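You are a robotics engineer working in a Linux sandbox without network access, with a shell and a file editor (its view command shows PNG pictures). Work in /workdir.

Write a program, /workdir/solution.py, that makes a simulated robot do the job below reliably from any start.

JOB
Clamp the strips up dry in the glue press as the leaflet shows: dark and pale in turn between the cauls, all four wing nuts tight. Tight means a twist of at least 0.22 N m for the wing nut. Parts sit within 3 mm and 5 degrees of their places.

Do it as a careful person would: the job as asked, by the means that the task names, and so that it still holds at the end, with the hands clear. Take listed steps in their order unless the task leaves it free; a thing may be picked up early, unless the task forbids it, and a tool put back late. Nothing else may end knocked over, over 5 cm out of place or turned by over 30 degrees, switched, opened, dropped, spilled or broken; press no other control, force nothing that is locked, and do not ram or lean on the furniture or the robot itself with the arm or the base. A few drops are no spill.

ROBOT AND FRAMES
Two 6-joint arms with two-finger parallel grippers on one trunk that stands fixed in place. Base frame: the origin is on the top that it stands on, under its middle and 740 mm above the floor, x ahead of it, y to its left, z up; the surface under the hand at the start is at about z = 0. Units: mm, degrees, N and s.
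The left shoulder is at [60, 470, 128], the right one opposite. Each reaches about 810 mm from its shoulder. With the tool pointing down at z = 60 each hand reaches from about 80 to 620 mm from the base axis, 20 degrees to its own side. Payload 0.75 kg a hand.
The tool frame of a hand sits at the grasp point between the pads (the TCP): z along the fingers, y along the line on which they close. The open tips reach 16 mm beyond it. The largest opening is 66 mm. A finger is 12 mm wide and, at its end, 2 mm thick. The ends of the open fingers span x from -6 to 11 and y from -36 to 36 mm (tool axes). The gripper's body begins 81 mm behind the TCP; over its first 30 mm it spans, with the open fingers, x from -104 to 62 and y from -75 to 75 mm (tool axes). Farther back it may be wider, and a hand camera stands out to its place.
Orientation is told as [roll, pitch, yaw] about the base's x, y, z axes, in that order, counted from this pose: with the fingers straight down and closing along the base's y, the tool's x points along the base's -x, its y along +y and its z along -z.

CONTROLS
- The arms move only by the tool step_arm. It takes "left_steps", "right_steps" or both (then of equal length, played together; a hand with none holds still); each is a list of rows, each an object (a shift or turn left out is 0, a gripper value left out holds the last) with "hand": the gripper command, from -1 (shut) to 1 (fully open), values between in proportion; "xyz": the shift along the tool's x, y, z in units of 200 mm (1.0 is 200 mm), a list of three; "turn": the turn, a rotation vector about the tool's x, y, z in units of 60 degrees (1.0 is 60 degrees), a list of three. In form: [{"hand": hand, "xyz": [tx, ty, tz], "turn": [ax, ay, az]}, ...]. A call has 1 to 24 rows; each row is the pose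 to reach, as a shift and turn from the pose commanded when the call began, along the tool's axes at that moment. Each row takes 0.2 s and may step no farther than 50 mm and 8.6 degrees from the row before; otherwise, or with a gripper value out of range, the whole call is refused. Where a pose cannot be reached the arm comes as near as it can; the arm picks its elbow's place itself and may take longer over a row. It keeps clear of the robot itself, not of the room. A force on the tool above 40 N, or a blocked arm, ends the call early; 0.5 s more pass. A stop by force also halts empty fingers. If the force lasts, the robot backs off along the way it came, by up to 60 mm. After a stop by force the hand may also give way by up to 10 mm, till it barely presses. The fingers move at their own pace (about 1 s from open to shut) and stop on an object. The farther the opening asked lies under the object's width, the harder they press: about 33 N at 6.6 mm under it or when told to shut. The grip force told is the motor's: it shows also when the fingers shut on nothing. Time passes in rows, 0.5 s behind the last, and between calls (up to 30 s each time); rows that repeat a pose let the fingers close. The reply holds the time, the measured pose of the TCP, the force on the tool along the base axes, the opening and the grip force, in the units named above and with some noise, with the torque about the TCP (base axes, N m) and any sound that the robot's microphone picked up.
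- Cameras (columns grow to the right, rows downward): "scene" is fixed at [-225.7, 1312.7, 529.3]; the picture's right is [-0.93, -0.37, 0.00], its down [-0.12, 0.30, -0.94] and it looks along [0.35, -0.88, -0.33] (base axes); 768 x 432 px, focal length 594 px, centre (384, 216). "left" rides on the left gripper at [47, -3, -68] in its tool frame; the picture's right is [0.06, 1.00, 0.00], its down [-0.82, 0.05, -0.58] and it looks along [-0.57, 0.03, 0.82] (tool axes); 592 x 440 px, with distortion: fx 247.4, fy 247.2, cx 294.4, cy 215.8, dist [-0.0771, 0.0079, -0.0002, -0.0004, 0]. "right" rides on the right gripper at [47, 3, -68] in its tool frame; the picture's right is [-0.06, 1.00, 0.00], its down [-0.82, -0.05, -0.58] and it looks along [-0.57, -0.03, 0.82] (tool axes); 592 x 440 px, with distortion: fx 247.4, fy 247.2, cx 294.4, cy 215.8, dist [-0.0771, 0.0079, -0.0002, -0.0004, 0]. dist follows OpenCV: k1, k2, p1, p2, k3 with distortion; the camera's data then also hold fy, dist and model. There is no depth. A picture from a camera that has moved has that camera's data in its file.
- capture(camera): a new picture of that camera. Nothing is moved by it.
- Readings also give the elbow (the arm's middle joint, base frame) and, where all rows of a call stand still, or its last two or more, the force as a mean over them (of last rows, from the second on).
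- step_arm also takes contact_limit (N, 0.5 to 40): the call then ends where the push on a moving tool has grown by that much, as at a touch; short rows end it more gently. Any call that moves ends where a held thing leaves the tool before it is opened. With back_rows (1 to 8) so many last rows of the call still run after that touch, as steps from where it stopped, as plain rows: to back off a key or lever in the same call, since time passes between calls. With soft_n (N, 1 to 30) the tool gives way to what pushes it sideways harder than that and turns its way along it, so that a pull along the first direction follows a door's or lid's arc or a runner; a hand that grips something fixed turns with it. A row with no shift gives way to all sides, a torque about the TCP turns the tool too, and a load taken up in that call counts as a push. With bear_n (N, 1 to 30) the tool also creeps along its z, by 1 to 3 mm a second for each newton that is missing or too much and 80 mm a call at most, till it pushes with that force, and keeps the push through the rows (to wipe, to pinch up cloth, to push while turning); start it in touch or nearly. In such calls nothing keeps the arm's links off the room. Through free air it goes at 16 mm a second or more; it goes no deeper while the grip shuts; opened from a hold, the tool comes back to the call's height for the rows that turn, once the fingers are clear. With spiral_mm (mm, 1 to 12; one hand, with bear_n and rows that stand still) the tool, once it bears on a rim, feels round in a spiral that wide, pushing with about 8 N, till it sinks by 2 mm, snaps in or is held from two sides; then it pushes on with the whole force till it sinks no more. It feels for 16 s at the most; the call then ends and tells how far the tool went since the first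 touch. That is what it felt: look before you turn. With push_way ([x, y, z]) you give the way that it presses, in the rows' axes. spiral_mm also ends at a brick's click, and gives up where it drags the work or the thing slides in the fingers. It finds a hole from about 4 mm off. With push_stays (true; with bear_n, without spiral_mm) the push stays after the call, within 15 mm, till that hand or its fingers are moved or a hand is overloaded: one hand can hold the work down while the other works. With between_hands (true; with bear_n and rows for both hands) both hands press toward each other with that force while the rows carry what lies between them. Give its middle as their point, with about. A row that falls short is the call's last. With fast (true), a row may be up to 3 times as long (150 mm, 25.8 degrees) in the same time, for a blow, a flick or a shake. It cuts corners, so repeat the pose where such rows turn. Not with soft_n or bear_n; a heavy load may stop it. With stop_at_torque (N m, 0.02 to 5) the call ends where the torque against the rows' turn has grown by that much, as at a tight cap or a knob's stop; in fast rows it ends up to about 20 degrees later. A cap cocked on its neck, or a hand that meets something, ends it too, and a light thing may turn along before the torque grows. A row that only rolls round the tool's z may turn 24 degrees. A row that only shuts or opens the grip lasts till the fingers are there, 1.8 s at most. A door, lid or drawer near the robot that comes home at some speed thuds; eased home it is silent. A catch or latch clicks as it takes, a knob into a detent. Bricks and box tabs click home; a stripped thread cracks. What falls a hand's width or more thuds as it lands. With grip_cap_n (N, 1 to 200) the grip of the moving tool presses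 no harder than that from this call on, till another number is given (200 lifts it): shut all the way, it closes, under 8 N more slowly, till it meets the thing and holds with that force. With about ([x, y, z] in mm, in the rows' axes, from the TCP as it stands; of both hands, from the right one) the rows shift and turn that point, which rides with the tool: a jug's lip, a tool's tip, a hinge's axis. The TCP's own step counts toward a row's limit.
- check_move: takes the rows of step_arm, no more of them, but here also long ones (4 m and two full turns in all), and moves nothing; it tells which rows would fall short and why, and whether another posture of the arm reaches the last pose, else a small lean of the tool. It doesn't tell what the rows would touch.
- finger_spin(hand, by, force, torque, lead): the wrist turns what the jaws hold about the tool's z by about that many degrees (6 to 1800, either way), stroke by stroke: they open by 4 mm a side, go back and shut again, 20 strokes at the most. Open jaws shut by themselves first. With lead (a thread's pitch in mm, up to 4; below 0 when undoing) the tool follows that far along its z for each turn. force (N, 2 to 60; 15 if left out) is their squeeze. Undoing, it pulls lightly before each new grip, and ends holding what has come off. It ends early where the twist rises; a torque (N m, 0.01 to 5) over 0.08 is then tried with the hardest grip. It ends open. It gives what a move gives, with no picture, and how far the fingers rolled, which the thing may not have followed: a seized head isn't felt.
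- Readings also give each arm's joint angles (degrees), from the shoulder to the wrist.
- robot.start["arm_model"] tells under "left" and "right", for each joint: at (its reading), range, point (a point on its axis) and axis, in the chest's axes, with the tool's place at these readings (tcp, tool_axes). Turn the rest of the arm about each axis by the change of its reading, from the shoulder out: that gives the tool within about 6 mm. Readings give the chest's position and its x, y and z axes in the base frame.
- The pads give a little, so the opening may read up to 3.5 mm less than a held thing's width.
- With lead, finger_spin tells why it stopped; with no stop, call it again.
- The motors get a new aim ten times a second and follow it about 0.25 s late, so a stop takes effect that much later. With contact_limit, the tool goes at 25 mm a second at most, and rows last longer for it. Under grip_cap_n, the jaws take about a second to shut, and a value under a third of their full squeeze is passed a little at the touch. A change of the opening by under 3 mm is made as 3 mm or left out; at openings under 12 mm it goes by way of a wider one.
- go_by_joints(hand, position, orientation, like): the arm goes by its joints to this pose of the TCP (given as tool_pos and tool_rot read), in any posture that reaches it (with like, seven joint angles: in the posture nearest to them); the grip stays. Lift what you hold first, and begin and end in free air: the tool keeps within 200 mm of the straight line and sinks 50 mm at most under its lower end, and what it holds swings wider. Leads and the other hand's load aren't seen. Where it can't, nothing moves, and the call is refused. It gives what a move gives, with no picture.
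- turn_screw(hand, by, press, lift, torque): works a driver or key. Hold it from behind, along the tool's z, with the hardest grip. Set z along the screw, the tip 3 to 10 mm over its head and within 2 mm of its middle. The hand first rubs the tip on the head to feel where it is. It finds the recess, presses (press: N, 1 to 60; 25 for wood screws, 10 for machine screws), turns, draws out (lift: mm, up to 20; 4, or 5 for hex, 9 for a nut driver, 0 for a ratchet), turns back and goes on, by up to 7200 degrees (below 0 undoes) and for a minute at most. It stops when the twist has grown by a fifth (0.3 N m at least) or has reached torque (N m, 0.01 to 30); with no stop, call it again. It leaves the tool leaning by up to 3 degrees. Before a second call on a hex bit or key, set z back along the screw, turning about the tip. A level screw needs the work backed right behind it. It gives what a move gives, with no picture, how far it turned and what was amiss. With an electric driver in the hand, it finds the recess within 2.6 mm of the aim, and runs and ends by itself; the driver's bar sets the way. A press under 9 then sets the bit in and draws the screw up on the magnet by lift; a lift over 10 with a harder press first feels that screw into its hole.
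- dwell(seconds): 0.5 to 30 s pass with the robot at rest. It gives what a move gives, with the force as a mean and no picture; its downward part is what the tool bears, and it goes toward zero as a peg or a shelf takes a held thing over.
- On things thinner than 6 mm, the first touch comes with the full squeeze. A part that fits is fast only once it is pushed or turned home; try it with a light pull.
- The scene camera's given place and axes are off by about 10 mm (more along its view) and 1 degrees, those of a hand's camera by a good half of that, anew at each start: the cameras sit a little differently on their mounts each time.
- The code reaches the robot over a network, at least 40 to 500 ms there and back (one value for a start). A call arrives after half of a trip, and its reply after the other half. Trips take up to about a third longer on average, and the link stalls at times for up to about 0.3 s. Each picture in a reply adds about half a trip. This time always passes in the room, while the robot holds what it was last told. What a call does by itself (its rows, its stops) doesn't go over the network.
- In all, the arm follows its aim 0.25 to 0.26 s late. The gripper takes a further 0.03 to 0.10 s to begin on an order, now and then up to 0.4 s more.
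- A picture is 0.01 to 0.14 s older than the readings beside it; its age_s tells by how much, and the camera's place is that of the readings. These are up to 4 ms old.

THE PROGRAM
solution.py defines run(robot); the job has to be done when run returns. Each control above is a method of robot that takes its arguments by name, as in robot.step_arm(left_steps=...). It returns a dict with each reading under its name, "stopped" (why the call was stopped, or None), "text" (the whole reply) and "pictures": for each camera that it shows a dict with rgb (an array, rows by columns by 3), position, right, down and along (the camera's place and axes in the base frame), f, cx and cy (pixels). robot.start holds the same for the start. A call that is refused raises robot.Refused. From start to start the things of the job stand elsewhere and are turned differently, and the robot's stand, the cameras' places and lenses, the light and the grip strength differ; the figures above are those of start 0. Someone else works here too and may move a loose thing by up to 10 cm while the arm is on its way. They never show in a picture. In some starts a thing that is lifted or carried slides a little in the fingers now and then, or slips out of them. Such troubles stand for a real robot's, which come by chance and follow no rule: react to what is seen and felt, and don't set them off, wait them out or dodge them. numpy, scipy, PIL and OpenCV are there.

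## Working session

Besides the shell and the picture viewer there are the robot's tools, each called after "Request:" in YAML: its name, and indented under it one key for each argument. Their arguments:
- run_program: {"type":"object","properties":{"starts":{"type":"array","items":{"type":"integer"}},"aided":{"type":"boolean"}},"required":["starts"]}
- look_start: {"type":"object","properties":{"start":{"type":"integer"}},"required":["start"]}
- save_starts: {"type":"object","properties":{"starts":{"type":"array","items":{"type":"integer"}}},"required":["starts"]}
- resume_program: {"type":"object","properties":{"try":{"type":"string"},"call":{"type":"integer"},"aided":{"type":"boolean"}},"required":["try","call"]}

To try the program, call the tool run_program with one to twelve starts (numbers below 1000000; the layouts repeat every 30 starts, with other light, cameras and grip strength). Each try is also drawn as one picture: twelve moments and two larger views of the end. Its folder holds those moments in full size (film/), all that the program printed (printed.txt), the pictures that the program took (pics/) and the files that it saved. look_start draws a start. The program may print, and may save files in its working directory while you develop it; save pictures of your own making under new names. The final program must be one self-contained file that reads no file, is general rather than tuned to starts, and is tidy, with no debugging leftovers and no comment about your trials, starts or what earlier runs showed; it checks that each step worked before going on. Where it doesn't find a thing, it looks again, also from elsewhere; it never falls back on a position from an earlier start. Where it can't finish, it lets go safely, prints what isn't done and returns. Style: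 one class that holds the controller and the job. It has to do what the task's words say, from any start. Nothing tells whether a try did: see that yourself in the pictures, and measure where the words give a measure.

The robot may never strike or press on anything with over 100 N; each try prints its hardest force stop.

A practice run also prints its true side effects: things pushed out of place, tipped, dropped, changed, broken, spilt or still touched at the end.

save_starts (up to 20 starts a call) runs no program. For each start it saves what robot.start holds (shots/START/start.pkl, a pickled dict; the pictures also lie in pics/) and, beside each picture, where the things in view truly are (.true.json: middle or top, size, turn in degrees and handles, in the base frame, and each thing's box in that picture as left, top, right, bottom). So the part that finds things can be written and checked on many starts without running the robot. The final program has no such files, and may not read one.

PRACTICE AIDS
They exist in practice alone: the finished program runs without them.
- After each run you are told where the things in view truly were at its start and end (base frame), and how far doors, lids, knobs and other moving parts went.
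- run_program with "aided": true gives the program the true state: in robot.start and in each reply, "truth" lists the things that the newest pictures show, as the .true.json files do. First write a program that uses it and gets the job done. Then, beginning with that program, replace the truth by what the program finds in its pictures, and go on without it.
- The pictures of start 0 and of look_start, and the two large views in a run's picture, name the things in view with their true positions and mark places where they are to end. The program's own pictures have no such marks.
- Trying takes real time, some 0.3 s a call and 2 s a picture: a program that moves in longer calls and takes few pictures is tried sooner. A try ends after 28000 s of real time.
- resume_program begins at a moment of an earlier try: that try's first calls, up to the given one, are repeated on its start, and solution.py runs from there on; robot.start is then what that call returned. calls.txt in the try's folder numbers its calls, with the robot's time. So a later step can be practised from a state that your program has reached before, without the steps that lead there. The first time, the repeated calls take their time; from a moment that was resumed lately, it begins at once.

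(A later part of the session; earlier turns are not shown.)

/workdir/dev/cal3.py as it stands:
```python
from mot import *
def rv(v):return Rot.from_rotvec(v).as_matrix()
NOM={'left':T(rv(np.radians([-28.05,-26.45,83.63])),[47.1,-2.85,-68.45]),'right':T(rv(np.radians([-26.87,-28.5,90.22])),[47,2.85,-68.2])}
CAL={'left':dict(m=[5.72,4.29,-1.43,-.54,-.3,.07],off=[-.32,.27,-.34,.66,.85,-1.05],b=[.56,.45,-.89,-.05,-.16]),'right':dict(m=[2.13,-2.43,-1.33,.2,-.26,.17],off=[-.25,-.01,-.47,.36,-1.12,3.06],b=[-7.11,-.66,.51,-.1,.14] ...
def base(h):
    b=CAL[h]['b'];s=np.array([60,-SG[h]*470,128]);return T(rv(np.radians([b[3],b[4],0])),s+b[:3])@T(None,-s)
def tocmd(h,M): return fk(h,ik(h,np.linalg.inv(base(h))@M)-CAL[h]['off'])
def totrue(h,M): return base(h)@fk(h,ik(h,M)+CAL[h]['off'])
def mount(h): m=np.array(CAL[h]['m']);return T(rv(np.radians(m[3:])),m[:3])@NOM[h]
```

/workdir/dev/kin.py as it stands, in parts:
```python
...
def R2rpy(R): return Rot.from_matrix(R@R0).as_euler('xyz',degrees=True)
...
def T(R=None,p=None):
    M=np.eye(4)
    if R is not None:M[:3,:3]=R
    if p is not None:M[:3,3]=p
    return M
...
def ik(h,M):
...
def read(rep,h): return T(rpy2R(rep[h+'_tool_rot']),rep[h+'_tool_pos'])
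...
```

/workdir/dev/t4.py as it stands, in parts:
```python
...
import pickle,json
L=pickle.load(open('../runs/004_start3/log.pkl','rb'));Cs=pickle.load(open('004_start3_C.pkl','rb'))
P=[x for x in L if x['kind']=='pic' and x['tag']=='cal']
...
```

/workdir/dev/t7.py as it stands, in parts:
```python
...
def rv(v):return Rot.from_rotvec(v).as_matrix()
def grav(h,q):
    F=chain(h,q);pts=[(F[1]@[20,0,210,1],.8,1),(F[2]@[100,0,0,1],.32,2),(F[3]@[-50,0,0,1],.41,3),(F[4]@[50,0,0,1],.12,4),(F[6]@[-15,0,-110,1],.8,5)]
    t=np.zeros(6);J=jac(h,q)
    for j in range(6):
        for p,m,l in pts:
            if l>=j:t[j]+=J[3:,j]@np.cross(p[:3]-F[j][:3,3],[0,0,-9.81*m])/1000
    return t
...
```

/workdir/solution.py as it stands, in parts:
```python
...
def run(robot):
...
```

```bash
cd /workdir/dev; cat vis.py
```

```text
from kin import *
import cv2
from scipy.spatial import ConvexHull
from scipy.ndimage import gaussian_filter1d
from types import SimpleNamespace as NS
from boxpose import camT,proj,ex,lg
inv=np.linalg.inv
def xf(M,X): return np.asarray(X,float)@M[:3,:3].T+M[:3,3]
def seg(a,b,out,pol=1,step=1.,trim=1.5,tag=0):
    a,b=np.array(a,float),np.array(b,float);L=np.linalg.norm(b-a);t=(b-a)/L
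    s=np.arange(trim,L-trim+1e-6,step)[:,None];n=len(s)
    return np.hstack([a+s*t,np.tile(t,(n,1)),np.tile(out,(n,1)),np.full((n,1),pol),np.full((n,1),tag)])
def ring(c,r,sign=1,pol=1,tag=0):
    a=np.linspace(0,2*np.pi,int(max(16,r*8)),endpoint=False);o=np.c_[np.cos(a),np.sin(a),0*a];n=len(a)
    return np.hstack([np.array(c)+r*o,np.c_[-o[:,1],o[:,0],0*a],sign*o,np.full((n,1),pol),np.full((n,1),tag)])
def rect(l,w,z,pol=1,tag=0,c=(0,0)):
    a,b=l/2,w/2;x,y=c
    return np.vstack([seg([x-a,y+s*b,z],[x+a,y+s*b,z],[0,s,0],pol,tag=tag) for s in(1,-1)]+[seg([x+s*a,y-b,z],[x+s*a,y+b,z],[s,0,0],pol,tag=tag+1) for s in(1,-1)])
def hull(P):
    e=ConvexHull(P).equations
    return np.unique(np.round(e,4),axis=0)
def box(l,w,z0,z1,c=(0,0)): return hull([[c[0]+a*l/2,c[1]+b*w/2,z] for a in(1,-1) for b in(1,-1) for z in(z0,z1)])
def prism(x,y,r,z0,z1): return hull([[x+r*np.cos(a),y+r*np.sin(a),z] for a in np.arange(8)*np.pi/4 for z in(z0,z1)])
def limbs(L,eye):
    out=[]
    for x,y,z0,z1,r,pol,tag in L:
        d=eye[:2]-[x,y];D=np.linalg.norm(d)
        if D<r*1.5: continue
        for s in(1,-1):
            a=np.arctan2(d[1],d[0])+s*np.arccos(r/D);o=np.array([np.cos(a),np.sin(a),0])
            out.append(seg([x,y,z0]+r*o,[x,y,z1]+r*o,o,pol,tag=tag))
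    return out
def hidden(planes,eye,X,grow):
    d=X-eye;den=d@planes[:,:3].T;num=-(planes[:,:3]@eye+planes[:,3]-grow)
    t=num/np.where(abs(den)<1e-9,1e-9,den)
    t0=np.where(den<0,t,-1e9).max(1);t1=np.where(den>=0,t,1e9).min(1)
    return (t0<t1)&(t1>0),t0,t1
def plank(l,w,t,hx,r):
    return NS(edges=np.vstack([rect(l,w,t,1,0),ring([hx,0,t],r,-1,1,2),ring([-hx,0,t],r,-1,1,2)]),limbs=[],solids=[box(l,w,0,t)])
def samples(pic,C,b,scene,gap=3.,mask=None):
    eye=xf(inv(b.pose),C[:3,3]);E=np.vstack([b.shape.edges]+limbs(b.shape.limbs,eye))
    X=xf(b.pose,E[:,:3]);Y=xf(inv(C),X)
    k=(Y[:,2]>15)&(np.hypot(Y[:,0],Y[:,1])<2*Y[:,2]);E,X=E[k],X[k]
    uv=proj(pic,C,X);Hh,W=pic['rgb'].shape[:2]
    k=(uv[:,0]>5)&(uv[:,0]<W-6)&(uv[:,1]>5)&(uv[:,1]<Hh-6);E,X,uv=E[k],X[k],uv[k]
    if len(E)==0: return None
    s=np.r_[0,np.cumsum(np.minimum(np.linalg.norm(np.diff(uv,axis=0),axis=1),gap))]
    k=np.unique(np.floor(s/gap),return_index=True)[1];E,X,uv=E[k],X[k],uv[k]
    k=np.ones(len(E),bool)
    if mask is not None:k&=~mask[uv[:,1].astype(int),uv[:,0].astype(int)]
    for o in scene:
        I=inv(o.pose);e=xf(I,C[:3,3]);Z=xf(I,X);L=np.linalg.norm(Z-e,axis=1)
        for pl in o.shape.solids:
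            hit,t0,t1=hidden(pl,e,Z,-.3);k&=~(hit&((1-t0)*L>.5))
            hit,t0,t1=hidden(pl,e,Z,1.5);k&=~(hit&(t1<1))
    E,X,uv=E[k],X[k],uv[k]
    if len(E)==0: return None
    R=b.pose[:3,:3];t=proj(pic,C,X+.1*E[:,3:6]@R.T)-uv;t/=np.linalg.norm(t,axis=1)[:,None]+1e-12
    n=np.c_[-t[:,1],t[:,0]];n*=np.sign(((proj(pic,C,X+.1*E[:,6:9]@R.T)-uv)*n).sum(1)+1e-12)[:,None]
    return NS(body=b,X=E[:,:3],uv=uv,n=n,pol=E[:,9],tag=E[:,10],out=E[:,6:9])
def search(pic,S,reach,K=4):
    if 'img' not in pic: pic['img']=(pic['rgb'].astype(np.float32)/255)**2.2
    s=np.arange(-reach-3,reach+3.01,.5);t=np.c_[-S.n[:,1],S.n[:,0]];P=0
    for a in(-1,0,1):
        G=(S.uv[:,None]+s[None,:,None]*S.n[:,None]+a*t[:,None]).astype(np.float32)
        P=P+cv2.remap(pic['img'],G[...,0],G[...,1],cv2.INTER_LINEAR,borderMode=cv2.BORDER_REPLICATE)/3
    g=gaussian_filter1d(P,1.6,axis=1,order=1)*2
    m=np.sqrt((g**2).mean(2));lum=-g.mean(2)
    pk=(m[:,1:-1]>m[:,:-2])&(m[:,1:-1]>=m[:,2:])&(abs(s[1:-1])<=reach)&(lum[:,1:-1]*S.pol[:,None]>=-.2*m[:,1:-1])
    sc=np.where(pk,m[:,1:-1],0);i=np.argsort(-sc,1)[:,:K];r=np.arange(len(i))[:,None]
    a,b,c=m[r,i],m[r,i+1],m[r,i+2];sc=sc*116/(P[:,1:-1].mean(2)+.005)**.545
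    S.off=s[i+1]+np.clip(.25*(a-c)/np.minimum(a-2*b+c,-1e-6),-.3,.3);S.str=np.clip((sc[r,i]-1.5)/6,0,1)
def resid(pic,C,S,sig):
    d=((proj(pic,C,xf(S.body.pose,S.X))-S.uv)*S.n).sum(1)[:,None]-S.off
    w=S.str*np.exp(-.5*(d/sig)**2);W=w.sum(1)
    return (w*d).sum(1)/(W+1e-9),W/(W+.15)*np.minimum(1,S.str.max(1))
def jacX(pic,C,X,n):
    u=proj(pic,C,X)
    return np.stack([((proj(pic,C,X+.01*e)-u)*n).sum(1)/.01 for e in np.eye(3)],1)
def fitcam(pic,C,bodies,scene,mask=None,stages=((10,(5,3,2)),(4,(1.5,1,.7,.7))),prior=(10,.1)):
    C0=C.copy()
    for reach,sigs in stages:
        SS=[S for S in (samples(pic,C,b,scene,mask=mask) for b in bodies) if S]
        for S in SS: search(pic,S,reach)
        for sig in sigs:
          for it in range(2):
            A=np.diag([1/prior[0]**2]*3+[1/prior[1]**2]*3);g=A@np.r_[C[:3,3]-C0[:3,3],Rot.from_matrix(C[:3,:3]@C0[:3,:3].T).as_rotvec()]
            for S in SS:
                r,w=resid(pic,C,S,sig);X=xf(S.body.pose,S.X);D=jacX(pic,C,X,S.n);J=-np.c_[D,np.cross(X-C[:3,3],D)]
                w=w/sig**2;A=A+(J.T*w)@J;g=g+J.T@(w*r)
                S.r,S.w=r,w*sig**2
            d=-np.linalg.solve(A,g);C=T(Rot.from_rotvec(d[3:]).as_matrix()@C[:3,:3],C[:3,3]+d[:3])
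    return C,SS,A
def draw(pic,C,SS,k=2):
    im=cv2.resize(pic['rgb'][:,:,::-1],None,fx=k,fy=k,interpolation=cv2.INTER_CUBIC)
    for S in SS:
        uv=(proj(pic,C,xf(S.body.pose,S.X))+.5)*k-.5
        for u,w in zip(uv,getattr(S,'w',np.ones(len(uv)))): cv2.circle(im,(int(u[0]*16),int(u[1]*16)),12,(0,255,0) if w>.4 else (0,0,255),-1,cv2.LINE_AA,4)
    return im
def coarse(pic,C,bodies,scene,mask=None,span=7,step=.7):
    SS=[S for S in (samples(pic,C,b,scene,gap=6,mask=mask) for b in bodies) if S]
    X=np.vstack([xf(S.body.pose,S.X) for S in SS]);n=np.vstack([S.n for S in SS])
    g=cv2.GaussianBlur(np.sqrt(pic['rgb'].astype(np.float32).mean(2)),(0,0),2.5);gx=cv2.Sobel(g,-1,1,0);gy=cv2.Sobel(g,-1,0,1)
    m=np.hypot(gx,gy)+1.5;gx/=m;gy/=m;best=(-1e9,C);Hh,W=g.shape
    for a in np.arange(-span,span+.01,step):
        for b in np.arange(-span,span+.01,step):
          for c in (-3,0,3):
            D=C@ex(np.radians([0,0,0,a,b,c]));u=np.clip(proj(pic,D,X).round().astype(int),0,[W-1,Hh-1])
            sc=-(gx[u[:,1],u[:,0]]*n[:,0]+gy[u[:,1],u[:,0]]*n[:,1]).sum()
            if sc>best[0]:best=(sc,D)
    return best[1]
def truth_bodies(truth,hr=5.75):
    B=[]
    for t in truth:
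        l,w,h=t['size']
        if l>100: B.append(NS(name=t['name'],shape=plank(l,w,h,87 if l>200 else 42,hr if l>200 else 5.),pose=T(rz(np.radians(t['yaw'])),np.r_[t['centre'][:2],t['foot_top_z'][0]])))
    return B
def ray(pic,C,uv,z):
    K=np.array([[pic['f'],0,pic['cx']],[0,pic['fy'],pic['cy']],[0,0,1]])
    x=cv2.undistortPointsIter(np.array(uv,float).reshape(-1,1,2),K,np.array(pic['dist']),None,None,(3,30,1e-8))[:,0]
    d=np.c_[x,np.ones(len(x))]@C[:3,:3].T
    return C[:3,3]+d*((z-C[2,3])/d[:,2])[:,None]
```

```bash
cd /workdir/dev; cat t5.py t7.py t9.py t10.py; cat ../solution.py; ls ../shots ../shots/0 ../shots/0/pics; cat ../shots/0/pics/*left*.true.json | head -60
```

```text
from vis import *
import pickle,sys
def press(l=124,w=250,z=28,px=88,pr=5.5,sx=48,sy=110,sr=4,ux=42,uy=64,uz=140,ur=4):
    E=[rect(l,w,z,1,0)]+[ring([0,s*px,z],pr,-1,1,2) for s in(1,-1)]+[ring([a*sx,b*sy,z],sr,-1,1,3) for a in(1,-1) for b in(1,-1)]
    st=[(a*ux,b*uy) for a in(1,-1) for b in(1,-1)]
    return NS(edges=np.vstack(E),limbs=[(x,y,z+3,uz-5,ur,0,4) for x,y in st],solids=[box(l,w,0,z)]+[prism(x,y,ur,z,uz) for x,y in st])
def rack(l=100,w=320,z=18,wz=29,wr=14,hr=4.25,wx=-28):
    E=[rect(l,w,z,1,0)]
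    for y in(-93,-31,31,93): E+=[ring([wx,y,wz],wr,1,1,2),ring([wx,y,wz],hr,-1,1,3)]
    return NS(edges=np.vstack(E),limbs=[(0,s*140,20,92,5,0,4) for s in(1,-1)],solids=[box(l,w,0,z)]+[prism(0,s*140,5,z,105) for s in(1,-1)]+[box(50,20,16,45,(23,y)) for y in (-93,-31,31,93)])
def ba(P,Cs,B,masks,stages=((5,(2,1.2)),(3,(.8,.6))),fix=True):
    nb=len(B);B0=[b.pose.copy() for b in B]
    for reach,sigs in stages:
        V=[[S for S in (samples(x['pic'],C,b,B,mask=m) for b in B) if S] for x,C,m in zip(P,Cs,masks)]
        for x,SS in zip(P,V):
            for S in SS: search(x['pic'],S,reach)
        for sig in sigs:
          for it in range(2):
            n=6*(nb+len(P));A=np.eye(n)*1e-3;g=np.zeros(n)
            for i,b in enumerate(B):
                W=np.diag([1,1,1e8,1e12,1e12,1e3]) if b.name not in('press','rack') else np.diag([1e-2,1e-2,1e8,1e12,1e12,1])
                A[6*i:6*i+6,6*i:6*i+6]+=W;g[6*i:6*i+6]+=W@np.r_[b.pose[:3,3]-B0[i][:3,3],Rot.from_matrix(b.pose[:3,:3]@B0[i][:3,:3].T).as_rotvec()]
            for k,(x,C,SS) in enumerate(zip(P,Cs,V)):
                for S in SS:
                    r,w=resid(x['pic'],C,S,sig);X=xf(S.body.pose,S.X);D=jacX(x['pic'],C,X,S.n)
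                    J=np.c_[D,np.cross(X-S.body.pose[:3,3],D),-D,-np.cross(X-C[:3,3],D)]
                    i=[id(b) for b in B].index(id(S.body));ix=np.r_[6*i:6*i+6,6*(nb+k):6*(nb+k)+6]
                    A[np.ix_(ix,ix)]+=(J.T*w)@J/sig**2;g[ix]+=J.T@(w*r)/sig**2;S.r,S.w,S.D=r,w,D
            d=-np.linalg.solve(A,g).reshape(-1,6)
            up=lambda M,d:T(Rot.from_rotvec(d[3:]).as_matrix()@M[:3,:3],M[:3,3]+d[:3])
            for i,b in enumerate(B):b.pose=up(b.pose,d[i])
            for k in range(len(P)):Cs[k]=up(Cs[k],d[nb+k])
    return V
def report(V):
    D={}
    for SS in V:
        for S in SS:
            R=S.body.pose[:3,:3]
            for t in np.unique(S.tag):
                k=S.tag==t;X=S.X[k]
                J=np.c_[(S.D[k]*(S.out[k]@R.T)).sum(1),S.D[k][:,2],np.ones(k.sum())]
                if t>=2: J=np.c_[J,S.D[k]@R[:,0]*np.sign(X[:,0]),S.D[k]@R[:,1]*np.sign(X[:,1])]
                D.setdefault((S.body.name,t),[]).append(np.c_[J,S.r[k],S.w[k]])
    for k in sorted(D):
        a=np.vstack(D[k]);w=np.sqrt(a[:,-1]);J=a[:,:-2]*w[:,None];r=a[:,-2]*w
        x=-np.linalg.solve(J.T@J+np.eye(J.shape[1])*1,J.T@r);j=np.delete(J,2,1);y=-np.linalg.solve(j.T@j+np.eye(j.shape[1]),j.T@r)
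        print(k[0],k[1],'w %.2f rms %.2f'%(a[:,-1].mean(),np.sqrt((r**2).sum()/(w**2).sum())),'out,z,px,x,y',x,'|',y)
if __name__=='__main__':
  for run,pc,rc,yaw in (('004_start3',(293,0),(498,0),0),('004_start0',(243,0),(454,0),.6)):
    L=pickle.load(open(f'../runs/{run}/log.pkl','rb'));Cs=pickle.load(open(f'{run}_C.pkl','rb'))
    P=[x for x in L if x['kind']=='pic' and x['tag']=='cal']
    tr={(t['name'],tuple(t['centre'])):t for x in P for t in x['truth']};B=truth_bodies(tr.values(),5.5)
    for b in B: b.shape=plank(210,44,12 if 'caul' in b.name else 10,88,5.5) if 'batten' not in b.name else plank(116,28,16,42,5)
    B+=[NS(name='press',shape=press(),pose=T(None,[*pc,0])),NS(name='rack',shape=rack(),pose=T(rz(np.radians(yaw)),[*rc,0]))]
    masks=[]
    for k,x in enumerate(P):
        mask=np.zeros((440,592),np.uint8);cv2.fillPoly(mask,[np.array([[215,160],[120,440],[0,440],[0,205]]),np.array([[355,165],[592,230],[592,440],[405,440]])],1);masks.append(mask>0)
        if run[-1]=='0' and x['h']=='right':
            pic=x['pic'];C0=camT(pic);C0=T(Rot.from_rotvec([2.8,3.4,0],degrees=True).as_matrix()@C0[:3,:3],C0[:3,3]+[0,0,-11])
            Cs[k]=fitcam(pic,coarse(pic,C0,B,B,masks[-1],span=4),B,B,masks[-1])[0]
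    V=ba(P,Cs,B,masks);V=ba(P,Cs,B,masks,((3,(.8,.6)),));report(V)
    print([round(np.concatenate([S.w for S in SS]).mean(),2) for SS in V if np.concatenate([S.w for S in SS]).mean()<.65])
    for b in B[-2:]:print(b.name,lg(b.pose)*[1,1,1,57.3,57.3,57.3])
    pickle.dump((Cs,B),open(f'{run}_C2.pkl','wb'))
from vis import *
import pickle
from scipy.optimize import least_squares
def rv(v):return Rot.from_rotvec(v).as_matrix()
def grav(h,q):
    F=chain(h,q);pts=[(F[1]@[20,0,210,1],.8,1),(F[2]@[100,0,0,1],.32,2),(F[3]@[-50,0,0,1],.41,3),(F[4]@[50,0,0,1],.12,4),(F[6]@[-15,0,-110,1],.8,5)]
    t=np.zeros(6);J=jac(h,q)
    for j in range(6):
        for p,m,l in pts:
            if l>=j:t[j]+=J[3:,j]@np.cross(p[:3]-F[j][:3,3],[0,0,-9.81*m])/1000
    return t
def fk2(h,q,e):
    s=SG[h];a=np.radians(q)
    return T(rv(np.r_[e[3:5],0]/57.3),np.array([60,-s*470,128])+e[:3])@T(rz(s*a[0])@ry(a[1]))@T(ry(a[2]-np.pi/2),[60,e[7],300+e[5]])@T(rx(s*a[3]),[300+e[6],0,0])@T(ry(a[4])@rx(s*a[5]))@T(TOOL,[200,0,0])
for run in('004_start3','004_start0'):
    L=pickle.load(open(f'../runs/{run}/log.pkl','rb'));Cs,B=pickle.load(open(f'{run}_C2.pkl','rb'))
    P=[x for x in L if x['kind']=='pic' and x['tag']=='cal']
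    for h in('left','right'):
        D=[(x,C) for x,C in zip(P,Cs) if x['h']==h]
        Mn=[inv(read(x['rep'],h))@camT(x['pic']) for x,C in D]
        M=T(Rot.from_matrix([m[:3,:3] for m in Mn]).mean().as_matrix(),np.median([m[:3,3] for m in Mn],0))
        Q=np.array([ik(h,camT(x['pic'])@inv(M)) for x,C in D]);G=np.array([grav(h,q) for q in Q])
        print(run,h,G.mean(0),G.std(0))
        for name,u in(('base',[1,0,0,0]),('base+g',[1,0,1,0]),('base+len+g',[1,1,1,0]),('all',[1,1,1,1])):
            def f(p):
                r=[]
                for (x,C),q,g in zip(D,Q,G):
                    E=fk2(h,q+p[6:12]+u[2]*p[12:18]*g+u[3]*p[18:24]*(q-Q.mean(0))/57.3,p[24:32]*np.r_[[u[0]]*5,[u[1]]*3])@T(rv(p[3:6]/57.3),p[:3])@M
                    r.append(np.r_[C[:3,3]-E[:3,3],Rot.from_matrix(C[:3,:3]@E[:3,:3].T).as_rotvec(degrees=True)*4])
                f.r=np.array(r);return np.r_[f.r.ravel(),p[:3]/20,p[3:6]/2,p[6:12]/8,p[12:24]/2,p[24:]/10]
            s=least_squares(f,np.zeros(32),loss='soft_l1');f(s.x);p=s.x
            print(' ',name,'rms',f.r.std(0)/[1,1,1,4,4,4],'mount',p[:3],'off',p[6:12],'\n      g',p[12:18],'gain',p[18:24],'geo',p[24:])
from vis import *
import pickle
from scipy.optimize import least_squares
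def rv(v):return Rot.from_rotvec(v).as_matrix()
NOM={'left':T(rv(np.radians([-28.05,-26.45,83.63])),[47.1,-2.85,-68.45]),'right':T(rv(np.radians([-26.87,-28.5,90.22])),[47,2.85,-68.2])}
D=[d for d in pickle.load(open('fing.pkl','rb')) if d[4]>15]
# params: A: x,y at z=10 and z=-35 ; B: y,z at x=-4 and x=4 ; C: x,y at z=10 and z=-15
p0=np.array([-5,.5,-8,4.5, .5,15,.5,15, 8,3,22,19.]);p=np.r_[p0,np.zeros(24)]
def lines(p):
    return [([p[0],p[1],10],[p[2],p[3],-35],[0,-1,0]),([-3,p[4],p[5]],[3,p[6],p[7]],[0,-1,0]),([p[8],p[9],10],[p[10],p[11],-15],[0,1,1])]
def pts(p,w):
    X=[];Tn=[];O=[];I=[]
    for s in(1,-1):
        for i,(a,b,o) in enumerate(lines(p)):
            a,b=np.array(a),np.array(b);t=np.linspace(0,1,[40,8,25][i])[:,None]
            X.append((a+t*(b-a)+[0,w/2,0])*[1,s,1]);Tn.append(0*t+(b-a)*[1,s,1]);O.append(0*t+np.array(o)*[1,s,1]);I+=[i+3*(s<0)]*len(t)
    return np.vstack(X),np.vstack(Tn),np.vstack(O),np.array(I)
def cam(p,k,h,m):
    m=m+p[12+6*k:18+6*k];return T(rv(np.radians(m[3:])),m[:3])@NOM[h]
for reach in(25,10,4,2):
    SS=[]
    for k,h,m,pic,w in D:
        C=cam(p,k,h,m);X,Tn,O,I=pts(p,w);uv=proj(pic,C,X);t=proj(pic,C,X+.01*Tn)-uv;t/=np.linalg.norm(t,axis=1)[:,None];n=np.c_[-t[:,1],t[:,0]]
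        n*=np.sign(((proj(pic,C,X+.1*O)-uv)*n).sum(1))[:,None];S=NS(uv=uv,n=n,pol=-np.ones(len(n)));search(pic,S,reach,1)
        S.ok=(S.str[:,0]>.9)&(uv[:,0]>8)&(uv[:,0]<584)&(uv[:,1]<432);S.I=I;SS.append(S)
    def f(p):
        f.r=[(((proj(pic,cam(p,k,h,m),pts(p,w)[0])-S.uv)*S.n).sum(1)-S.off[:,0])[S.ok] for (k,h,m,pic,w),S in zip(D,SS)]
        return np.r_[np.concatenate(f.r),(p[12:].reshape(4,6)/[.15,.15,.4,.05,.05,.2]).ravel()*.7,(p[:12]-p0)/20]
    p=least_squares(f,p,loss='soft_l1',f_scale=.5).x;f(p)
    r=np.concatenate(f.r);I=np.concatenate([S.I[S.ok] for S in SS]);print(reach,[(round(np.median(r[I==i]),2),round(np.median(abs(r[I==i])),2)) for i in range(6)])
print(p[:12]);print(p[12:].reshape(4,6))
from vis import *
from cal3 import *
import pickle
L=pickle.load(open('../runs/005_start3/log.pkl','rb'))
def cam(x): return totrue(x['h'],camT(x['pic'])@inv(NOM[x['h']]))@mount(x['h'])
def plane(x,F,u0,u1,v0,v1,k,step=5):
    us,vs=np.meshgrid(np.arange(u0,u1,1/k),np.arange(v1,v0,-1/k));X=xf(F,np.stack([us,0*us,vs],-1))
    u=proj(x['pic'],cam(x),X).astype(np.float32);im=cv2.remap((255*(x['pic']['rgb'][:,:,::-1]/255.)**.7).astype(np.uint8),u[...,0],u[...,1],cv2.INTER_CUBIC)
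    for a in range(-200,200,step):
        for b in range(-200,200,step):
            if u0<a<u1 and v0<b<v1: cv2.circle(im,(int((a-u0)*k),int((v1-b)*k)),1,(0,0,255) if a==0 or b==0 else (0,255,255),-1)
    return im
if __name__=='__main__':
    N=[x for x in L if x['kind']=='pic' and x['tag']=='nut'];G=[x for x in L if x['kind']=='pic' and x['tag']=='grip'];S=[x for x in L if x['kind']=='pic' and x['tag']=='stud']
    r1=[plane(N[9],T(None,[520.3,-31.2,18]),-30,30,-5,35,10),plane(N[8],T(None,[520.3,-31.2,18]),-30,30,-5,35,10),plane(S[1],T(rz(-.8),[334.7,63.8,140]),-15,15,-25,15,10),plane(G[3],T(None,[334.7,63.8,140]),-15,15,-25,15,10)]
    tl=lambda x:totrue('left',read(x['rep'],'left'))
    r2=[plane(G[3],tl(G[3])@T(np.diag([-1,1,-1]),[0,-36,0]),-75,75,-25,125,4,10),plane(G[4],tl(G[4])@T(np.diag([-1,1,-1])@rz(np.pi/2)),-75,75,-25,125,4,10),plane(G[0],tl(G[0])@T(np.diag([-1,1,-1])),-70,130,-25,175,3,10)]
    cv2.imwrite('../v/m.png',np.vstack([np.hstack(r1),np.hstack(r2)]))
import sys; sys.path.insert(0,'/workdir/dev')
from cal3 import *
def run(robot):
    c=Mot(robot);out=[]
    h='right'
    c.go('left',pose([300,420,260]))
    for M in (pose([300,-40,185],60),pose([330,-330,120],0)):
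        c.go(h,M,hold=4);q0=ik(h,M)
        def st(dq,hold=2,tag=''):
            r=c.play(h,[fk(h,q0+dq)]*hold);out.append((tag,dq.copy(),ik(h,read(r,h))-q0,joints(r,h)-q0,r[h+'_wrist_force'],r[h+'_ft_torque'],r['t']))
        st(-np.ones(6)*2,4,'pre');st(-np.ones(6),4,'pre')
        for a in list(np.arange(-.9,1.01,.1))+list(np.arange(.9,-1.01,-.1)): st(np.ones(6)*a,2,'stair')
        st(np.ones(6),1,'creep')
        for i in range(5): st(np.ones(6),1,'creep')
    pickle.dump(out,open('out.pkl','wb'))
    c.go(h,pose([330,-330,40],0));print(read(c.last,h)[:3,3])
    r=c.play(h,c.path(h,pose([330,-330,0],0),5),contact_limit=4);print(r['text'])
    for i in range(2):
        r=robot.step_arm(right_steps=[dict(xyz=[0,0,0])]*3);print(r['right_tool_pos'],r['right_wrist_force'])
    r=robot.step_arm(right_steps=[dict(xyz=[0,0,-.2])]*4);print(r['right_tool_pos'],r['right_tool_rot'],r['right_wrist_force'])
    r=robot.go_by_joints(hand='right',position=[330,-330,150],orientation=[0,0,0]);print(r['text'])
../shots:
0
1
10
11
12
13
14
15
16
17
18
19
2
3
4
5
6
7
8
9

../shots/0:
pics
start.pkl

../shots/0/pics:
000_left.json
000_left.png
000_left.true.json
000_right.json
000_right.png
000_right.true.json
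000_scene.json
000_scene.png
000_scene.true.json
{"time_s": 0.0, "things": [{"name": "green caul", "centre": [263.0, 175.0, 6.0], "size": [210.0, 44.0, 12.0], "yaw": 1.0, "tilt": 0, "foot_top_z": [0.0, 12.0], "box": [252, -36, 300, 145]}, {"name": "dark strip", "centre": [328.0, 257.0, 5.0], "size": [210.0, 44.0, 10.0], "yaw": 3.0, "tilt": 0, "foot_top_z": [0.0, 10.0], "box": [323, 15, 372, 187]}, {"name": "pale strip", "centre": [304.0, -261.0, 5.0], "size": [210.0, 44.0, 10.0], "yaw": 4.0, "tilt": 0, "foot_top_z": [0.0, 10.0], "box": [-23, 103, 26, 178]}, {"name": "dark strip", "centre": [298.0, 332.0, 5.0], "size": [210.0, 44.0, 10.0], "yaw": 5.0, "tilt": 0, "foot_top_z": [0.0, 10.0], "box": [371, -15, 446, 171]}, {"name": "pale strip", "centre": [288.0, -334.0, 5.0], "size": [210.0, 44.0, 10.0], "yaw": 0.0, "tilt": 0, "foot_top_z": [0.0, 10.0]}, {"name": "dark strip", "centre": [359.0, 498.0, 5.0], "size": [210.0, 44.0, 10.0], "yaw": -117.0, "tilt": 0, "foot_top_z": [0.0, 10.0], "box": [438, 88, 549, 185]}, {"name": "pale strip", "centre": [293.0, -448.0, 5.0], "size": [210.0, 44.0, 10.0], "yaw": -152.0, "tilt": 0, "foot_top_z": [0.0, 10.0]}, {"name": "green caul", "centre": [216.0, -178.0, 6.0], "size": [210.0, 44.0, 12.0], "yaw": 4.0, "tilt": 0, "foot_top_z": [0.0, 12.0], "box": [-21, -1, 52, 119]}, {"name": "cross batten", "centre": [338.0, 69.0, 8.0], "size": [116.0, 28.0, 16.0], "yaw": -83.0, "tilt": 0, "foot_top_z": [0.0, 16.0], "box": [150, 103, 246, 141]}, {"name": "cross batten", "centre": [326.0, -71.0, 8.0], "size": [116.0, 28.0, 16.0], "yaw": -87.0, "tilt": 0, "foot_top_z": [0.0, 16.0], "box": [44, 99, 141, 132]}, {"name": "guide pin", "centre": [452.0, 140.0, 54.0], "size": [10.0, 10.0, 102.0], "yaw": -89.0, "tilt": 0, "foot_top_z": [3.0, 105.0], "box":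 [248, 197, 262, 239]}, {"name": "guide pin", "centre": [455.0, -140.0, 54.0], "size": [10.0, 10.0, 102.0], "yaw": -89.0, "tilt": 0, "foot_top_z": [3.0, 105.0]}, {"name": "wide washer", "centre": [425.0, 93.0, 28.0], "size": [28.0, 28.0, 3.0], "yaw": -89.0, "tilt": 0, "foot_top_z": [26.0, 29.0], "box": [213, 178, 233, 197]}, {"name": "wide washer", "centre": [426.0, 31.0, 28.0], "size": [28.0, 28.0, 3.0], "yaw": -89.0, "tilt": 0, "foot_top_z": [26.0, 29.0]}, {"name": "wide washer", "centre": [426.0, -31.0, 28.0], "size": [28.0, 28.0, 3.0], "yaw": -89.0, "tilt": 0, "foot_top_z": [26.0, 29.0]}, {"name": "wide washer", "centre": [427.0, -93.0, 28.0], "size": [28.0, 28.0, 3.0], "yaw": -89.0, "tilt": 0, "foot_top_z": [26.0, 29.0], "box": [87, 181, 104, 190]}]}
```

View /workdir/start0/pics/000_scene.png

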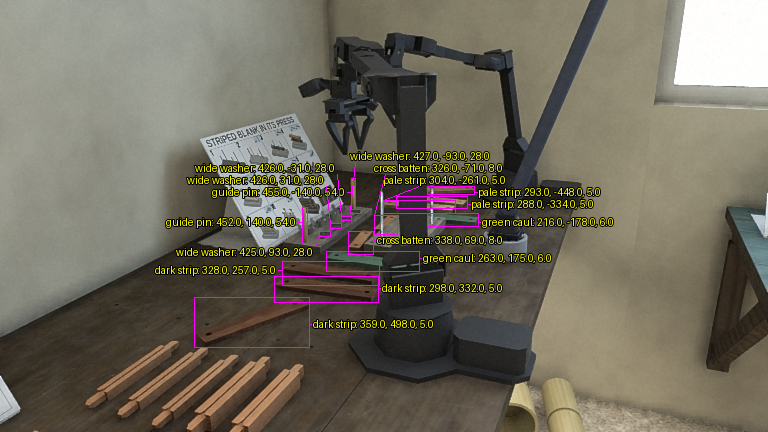

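View /workdir/start0/pics/000_left.png

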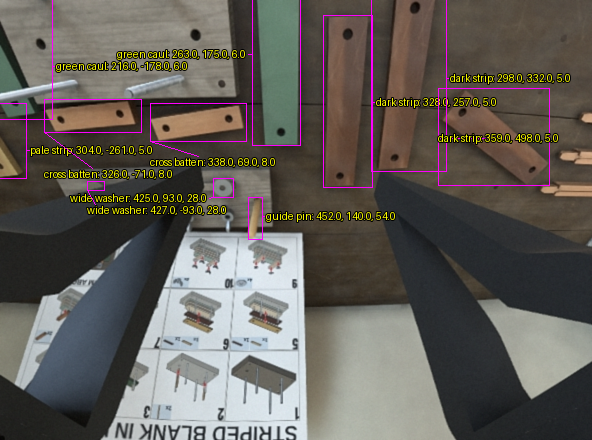

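```bash
cd /workdir/dev; cat > t11.py <<'E'
from vis import *
import pickle
from scipy.optimize import least_squares
exec(open('t7.py').read().split('def fk2')[0])
for run in('004_start3','004_start0'):
    L=pickle.load(open(f'../runs/{run}/log.pkl','rb'));S=pickle.load(open(f'../shots/{run[-1]}/start.pkl','rb'))
    for h in('left','right'):
        M0=read(S,h);D=[];prev=None
        for x in L:
            if x['kind']=='pic' and x['h']==h:
                qc=ik(h,x['cmd'])
                if prev is not None and x['tag']=='cal': D.append((x['cmd'],ik(h,read(x['rep'],h)),qc-prev))
                prev=qc
        def f(p):
            E=T(rv(p[3:6]/57.3),M0[:3,3]+p[:3])@T(None,-M0[:3,3]);r=[]
            for c,q,d in D:
                g=grav(h,q);r.append((q-ik(h,E@c)+np.sign(d)*(p[6:12]+p[18:24]*abs(g))-p[12:18]*g)*(abs(d)>2))
            f.r=np.array(r);return np.r_[f.r.ravel(),p[:3]/100,p[12:]/10]
        s=least_squares(f,np.zeros(24),loss='soft_l1',f_scale=.2);p=s.x;f(p)
        print(run,h,'start',M0[:3,3],R2rpy(M0[:3,:3]),'cmd0',M0[:3,3]+p[:3],R2rpy(rv(p[3:6]/57.3)@M0[:3,:3]));print('  band',p[6:12],'sag',p[12:18],'loadband',p[18:],'rms',f.r.std(0))
E
python3 t11.py
python3 - <<'E'
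import pickle,numpy as np,json
for s in range(20):
    S=pickle.load(open(f'/workdir/shots/{s}/start.pkl','rb'))
    t=json.load(open(f'/workdir/shots/{s}/pics/000_scene.true.json'))['things']
    p=np.array([x['centre'] for x in t if 'pin' in x['name']])
    print(s,S['left_tool_pos'],S['left_tool_rot'],S['right_tool_pos'],S['right_tool_rot'],p.mean(0)[:2],[ (x['centre'][:2],x['yaw']) for x in t if 'batten' in x['name']])
print(S.keys());print(S['arm_model']['left'])
E
```

```text
004_start3 left start [321.7 146.9 273.2] [ 1.   0.8 -0.3] cmd0 [320.76 147.86 281.15] [ 0.03  0.01 -0.25]
  band [ 0.24  0.33  1.42  0.18 -0.01  0.33] sag [-0.    0.16  0.09  0.85  0.59 -0.37] loadband [ 0.    0.05 -0.22 -0.6   0.65 -0.07] rms [0.12 0.16 0.29 0.12 0.18 0.17]
004_start3 right start [ 327.  -131.6  272.6] [-0.9  0.7  0.4] cmd0 [ 326.24 -133.04  281.19] [ 0.05 -0.07  0.4 ]
  band [ 0.25 -0.03  1.97  0.15  0.09  0.38] sag [-0.    0.16  0.11  0.6   0.32  0.78] loadband [-0.    0.1  -0.37 -0.2  -0.17 -0.49] rms [0.11 0.14 0.26 0.12 0.2  0.14]
004_start0 left start [302.7 183.1 273.8] [ 0.9  0.8 -0.2] cmd0 [302.53 183.34 281.31] [-0.09 -0.13 -0.18]
  band [ 0.16  0.11 -2.7   0.16  0.09  0.27] sag [-0.    0.14  0.19  0.57  0.68  0.15] loadband [-0.    0.07  0.79 -0.17 -0.24  0.04] rms [0.14 0.17 0.32 0.12 0.2  0.15]
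004_start0 right start [ 323.1 -142.8  273. ] [-0.9  0.8  0.5] cmd0 [ 322.59 -143.48  280.46] [-0.01 -0.04  0.48]
  band [ 0.21  0.04  1.23  0.11 -0.02  0.37] sag [ 0.    0.13  0.13  0.36  0.99 -0.33] loadband [ 0.    0.09 -0.19  0.17  0.5  -0.37] rms [0.13 0.17 0.39 0.13 0.28 0.2 ]
0 [302.7, 183.1, 273.8] [0.9, 0.8, -0.2] [323.1, -142.8, 273.0] [-0.9, 0.8, 0.5] [453.5   0. ] [([338.0, 69.0], -83.0), ([326.0, -71.0], -87.0)]
1 [274.9, 89.1, 272.3] [1.1, 0.6, -0.3] [318.0, -153.5, 273.4] [-0.8, 0.8, 0.4] [498. -50.] [([395.0, -121.0], 106.0), ([501.0, -361.0], 90.0)]
2 [396.1, 468.3, 267.9] [0.1, 1.1, 0.0] [326.6, -261.4, 274.7] [-0.6, 0.8, 0.4] [ 500.5 -144. ] [([393.0, -41.0], -90.0), ([400.0, -180.0], -89.0)]
3 [321.7, 146.9, 273.2] [1.0, 0.8, -0.3] [327.0, -131.6, 272.6] [-0.9, 0.7, 0.4] [498.   0.] [([392.0, 71.0], -73.0), ([379.0, -88.0], -98.0)]
4 [268.0, 108.4, 293.4] [1.1, 0.6, -0.3] [333.0, -115.4, 272.0] [-1.0, 0.9, 0.4] [456.5  -9.5] [([364.0, 82.0], -87.0), ([358.0, -99.0], -97.0)]
5 [266.8, 111.4, 300.9] [1.0, 0.7, -0.4] [315.4, -158.2, 272.8] [-0.9, 0.8, 0.4] [498. -50.] [([510.0, 208.0], -122.0), ([397.0, -60.0], -107.0)]
6 [271.9, 98.6, 302.4] [1.0, 0.6, -0.3] [273.6, -88.8, 272.7] [-1.1, 0.7, 0.5] [503. -12.] [([407.0, 74.0], -83.0), ([389.0, -65.0], -72.0)]
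7 [278.4, 76.4, 272.6] [1.1, 0.6, -0.4] [315.7, -157.5, 273.3] [-0.8, 0.7, 0.3] [398. -50.] [([301.0, 25.0], -97.0), ([298.0, -118.0], -84.0)]
8 [332.1, 254.2, 274.0] [0.7, 0.9, -0.2] [283.1, -46.3, 272.2] [-1.1, 0.7, 0.6] [448.   0.] [([454.0, 312.0], -57.0), ([357.0, -2.0], -98.0)]
9 [334.5, 252.1, 274.0] [0.7, 0.9, -0.1] [282.3, -53.4, 272.4] [-1.0, 0.7, 0.5] [453.  24.] [([499.0, 295.0], -178.0), ([469.0, -348.0], -100.0)]
10 [311.0, 168.6, 298.5] [0.8, 0.7, -0.3] [275.1, -85.5, 273.0] [-1.0, 0.6, 0.4] [5.04e+02 5.00e-01] [([546.0, 287.0], 84.0), ([506.0, -251.0], -84.0)]
11 [282.6, 61.2, 272.7] [1.0, 0.6, -0.3] [324.1, -265.1, 273.9] [-0.8, 0.9, 0.1] [ 448. -100.] [([337.0, -60.0], -90.0), ([483.0, -429.0], -128.0)]
12 [396.1, 471.4, 267.4] [0.0, 1.1, 0.0] [323.3, -265.9, 274.3] [-0.7, 0.9, 0.2] [504.5 -80. ] [([396.0, -100.0], -99.0), ([504.0, -323.0], -111.0)]
13 [280.8, 67.8, 272.5] [1.1, 0.7, -0.4] [302.0, -183.8, 296.4] [-0.8, 0.8, 0.3] [ 448. -100.] [([331.0, 12.0], -86.0), ([338.0, -146.0], -109.0)]
14 [319.6, 150.6, 272.9] [0.9, 0.8, -0.4] [332.2, -118.7, 272.7] [-0.9, 0.8, 0.5] [450. -31.] [([348.0, 62.0], -92.0), ([353.0, -74.0], -90.0)]
15 [268.1, 108.5, 308.4] [0.9, 0.6, -0.3] [319.3, -149.5, 273.4] [-0.8, 0.7, 0.4] [448. -50.] [([341.0, 15.0], -81.0), ([344.0, -128.0], -88.0)]
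16 [276.5, 85.1, 272.8] [1.0, 0.6, -0.3] [295.9, -193.8, 299.2] [-0.8, 0.6, 0.1] [503.5 -44. ] [([390.0, 23.0], -89.0), ([383.0, -138.0], -95.0)]
17 [274.2, 91.3, 273.0] [1.1, 0.7, -0.2] [296.3, -192.7, 274.1] [-0.8, 0.7, 0.2] [498. -50.] [([413.0, 13.0], -87.0), ([412.0, -123.0], -95.0)]
18 [324.2, 142.3, 272.9] [1.0, 0.8, -0.3] [327.7, -130.7, 272.4] [-0.9, 0.8, 0.3] [448.   0.] [([350.0, 63.0], -104.0), ([347.0, -135.0], -100.0)]
19 [309.0, 173.1, 273.7] [0.9, 0.8, -0.2] [332.5, -117.5, 272.6] [-1.0, 0.8, 0.4] [448.   0.] [([358.0, 100.0], -101.0), ([355.0, -70.0], -96.0)]
dict_keys(['stopped', 'text', 't', 'left_tool_pos', 'left_tool_rot', 'left_wrist_force', 'left_ft_torque', 'left_width', 'left_grasp_force', 'left_joint angles', 'left_elbow', 'right_tool_pos', 'right_tool_rot', 'right_wrist_force', 'right_ft_torque', 'right_width', 'right_grasp_force', 'right_joint angles', 'right_elbow', 'chest position', 'chest axes', 'pictures', 'arm_model'])
{'at': [50.0, 7.2, 0.0, 72.21, 0.08, 101.81, 49.75], 'range': [[-175.0, 175.0], [-104.0, 70.0], [0.0, 0.0], [2.0, 178.0], [-175.0, 175.0], [-105.0, 126.0], [-175.0, 175.0]], 'point': [[60.0, 470.0, -48.0], [60.0, 470.0, 0.0], [60.0, 470.0, 0.0], [122.1, 396.0, 290.2], [248.5, 245.3, 327.0], [311.7, 170.0, 345.3], [310.1, 171.7, 240.6]], 'axis': [[0.0, 0.0, -1.0], [0.7661, 0.6427, 0.0], [0.0, 0.0, 0.0], [0.7661, 0.6427, 0.0], [-0.6318, 0.753, -0.1838], [0.7662, 0.6425, -0.0014], [0.0147, -0.0154, 0.9998]], 'slides': [False, False, False, False, False, False, False], 'tcp': [308.8, 173.1, 145.6], 'tool_axes': [[-0.9999, 0.0038, 0.014], [0.004, 0.9999, 0.0153], [-0.0139, 0.0154, -0.9998]]}
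```

```bash
cd /workdir/dev; python3 - <<'E'
import pickle,numpy as np,cv2
L=pickle.load(open('../runs/005_start3/log.pkl','rb'))
N=[x for x in L if x['kind']=='pic' and x['tag']=='nut'];print(len(N))
ims=[x['pic']['rgb'][:,:,::-1] for x in N[:9]]
cv2.imwrite('../v/m.png',np.vstack([np.hstack(ims[i:i+3]) for i in(0,3,6)]))
E
```

```text
11
```

View /workdir/v/m.png

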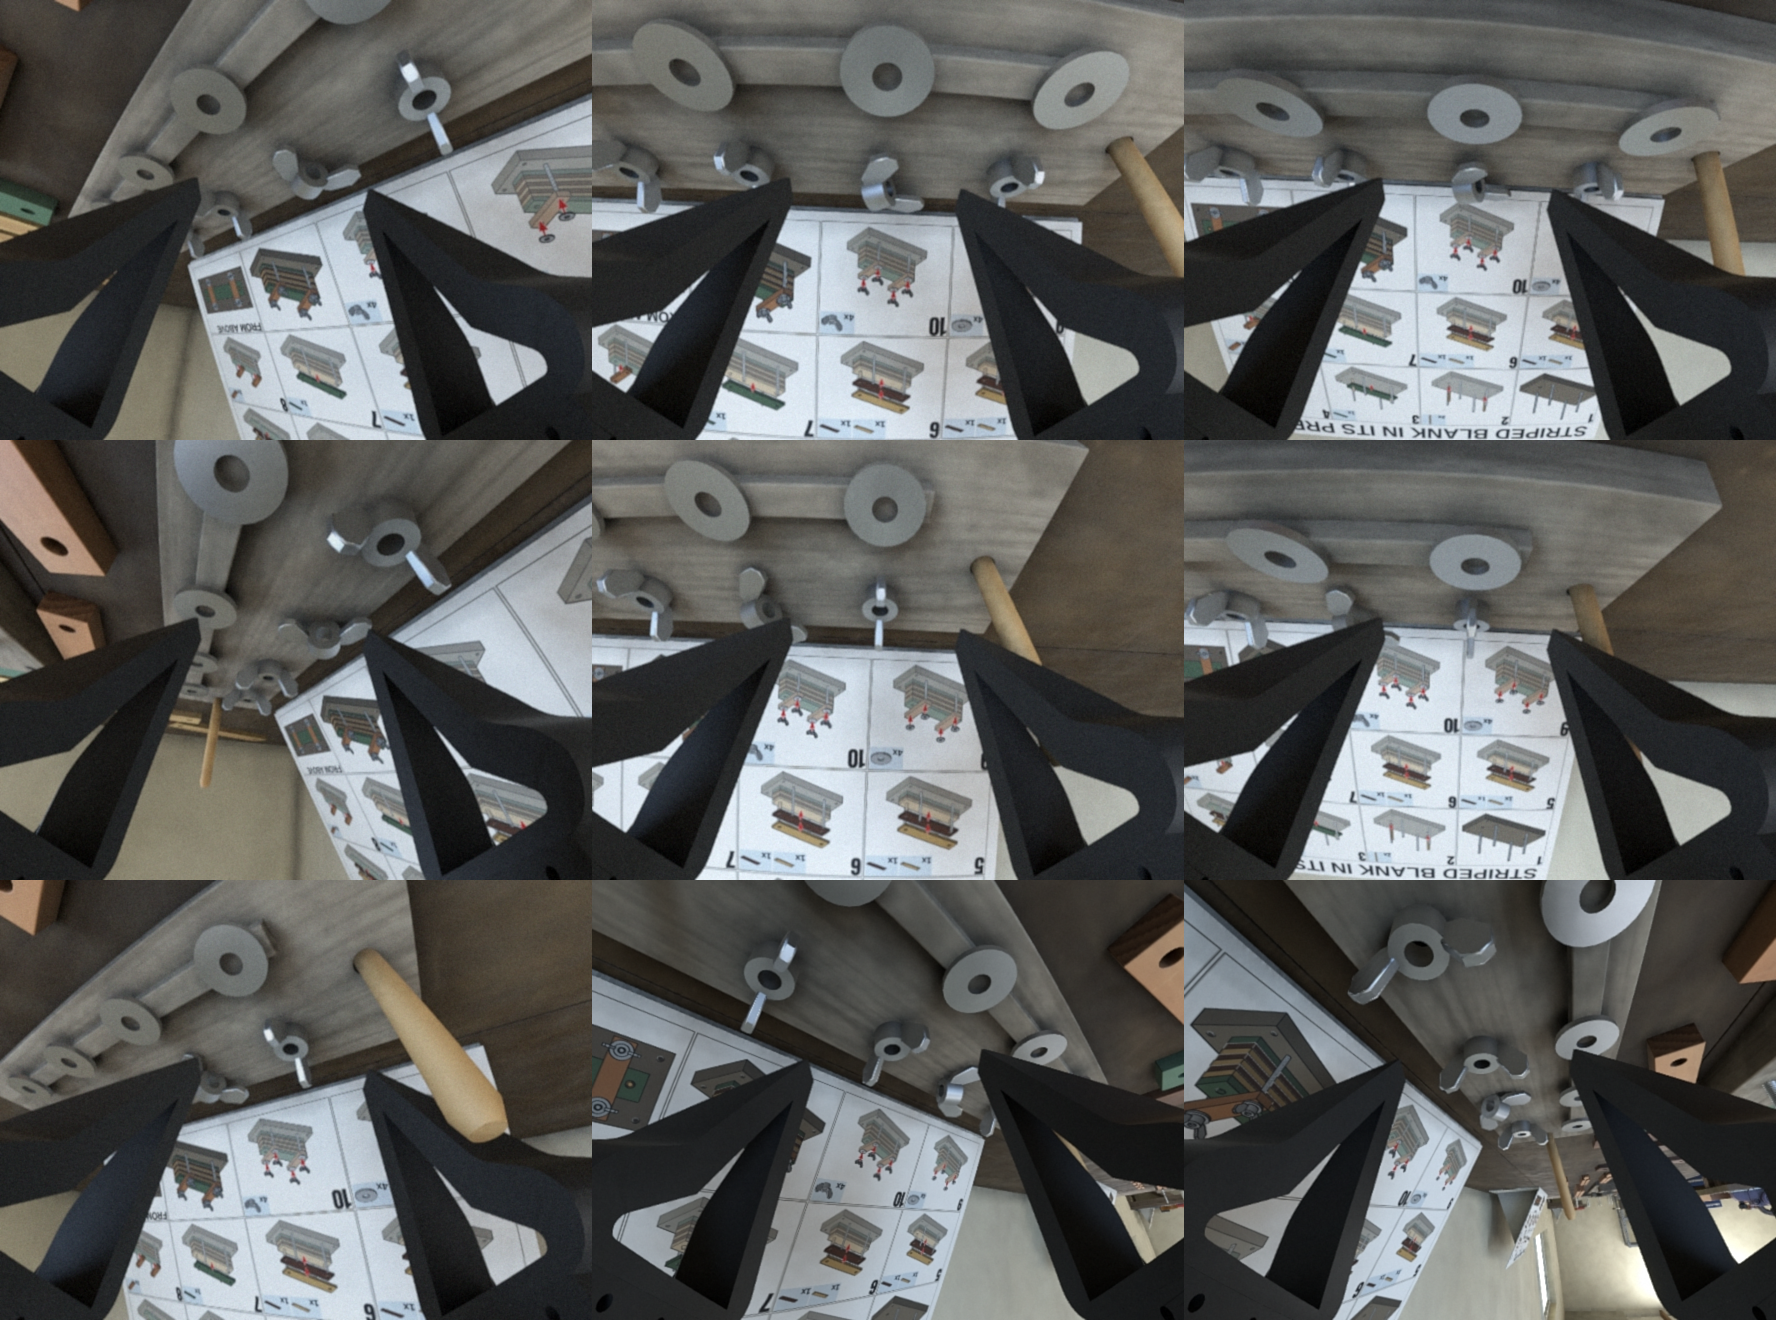

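```bash
cd /workdir/dev; head -12 ../runs/005_start3/calls.txt | cut -c1-200; ls ../runs/005_start3; python3 - <<'E'
from t10 import *
L4=pickle.load(open('../runs/004_start3/log.pkl','rb'))
print([(round(x['rep'][x['h']+'_width'],1)) for x in L4 if x['kind']=='pic' and x['tag']!='cal'])
P=[x for x in L4 if x['kind']=='pic' and x['tag']=='cal']
print({k:v for k,v in P[0]['pic'].items() if k!='rgb'})
N=[x for x in L if x['kind']=='pic' and x['tag']=='nut']
# contact sheet of far views
ims=[cv2.resize(x['pic']['rgb'][:,:,::-1],None,fx=.5,fy=.5) for x in P[:42:2]]
for i,im in enumerate(ims): cv2.putText(im,str(2*i),(5,20),0,.7,(0,255,255),2)
cv2.imwrite('../v/m.png',np.vstack([np.hstack(ims[i:i+5]) for i in(0,5,10,15)]))
E
cat ../runs/004_start3/*.py 2>/dev/null | head -40
```

```text
1 2.2 s step_arm
2 4.2 s step_arm
3 8.1 s step_arm
4 9.8 s step_arm
5 10.0 s capture
6 12.7 s step_arm
7 12.9 s capture
8 15.5 s step_arm
9 15.7 s capture
10 19.5 s step_arm
11 21.3 s step_arm
12 21.5 s capture
calls.txt
film
film.png
log.pkl
pics
printed.txt
solution.py
[66.0, 54.9, 44.0, 32.9, 22.0, 10.8, 0.0, 65.7, 66.0, 54.9, 44.0, 32.9, 22.0, 10.8, 0.0, 66.0]
{'position': array([257.3,  74.7, 336.2]), 'right': array([-0.17,  0.98, -0.11]), 'down': array([0.96, 0.19, 0.2 ]), 'along': array([ 0.22, -0.07, -0.97]), 'f': 247.4, 'cx': 294.4, 'cy': 215.8, 'fy': 247.2, 'dist': array([-0.08,  0.01, -0.  , -0.  ,  0.  ]), 'model': 'radial', 'age_s': 0.028}
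import sys; sys.path.insert(0,'/workdir/dev')
from mot import *
def run(robot):
    c=Mot(robot); rng=np.random.default_rng(1)
    w=np.array([t['centre'] for t in robot.start['truth'] if t['name']=='wide washer']); ctr=np.array([w[:,0].mean()-200,w[:,1].mean(),30])
    print(ctr)
    for h in H: c.go(h,pose([300,-SG[h]*420,250]))
    for h in H:
        c.go(h,pose([380,-SG[h]*420,300],0,-50))
        for o in (1,.67,.33,0,-.33,-.67,-1,1):
            c.go(h,c.cmd[h],hand=o,hold=6); c.cap(h,'finger')
        c.go(h,pose([300,-SG[h]*300,250]))
        n=0
        while n<45:
            yaw=rng.uniform(-150,150) if n%3==0 else rng.uniform(-30,120)*SG[h]
            M=pose([0,0,0],yaw,rng.uniform(-15,25),rng.uniform(-12,12))
            z=rng.uniform(165,260)
            tgt=ctr+np.r_[rng.uniform(-60,120),rng.uniform(-60,160)*-SG[h],0]
            d=M[:3,:3]@np.array([-.35,0,.94])
            M[:3,3]=tgt-d*(z-30)/-d[2]
            if not ok(h,M,20) or M[0,3]<170 or M[0,3]>400: continue
            if min(m[2,3] for m in c.jpath(h,M))<160: continue
            P=c.jpath(h,M); c.play(h,P+[P[-1]]*4); c.cap(h,'cal'); n+=1
        P=c.jpath(h,pose([300,-SG[h]*420,250])); c.play(h,P)
    c.save()
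```

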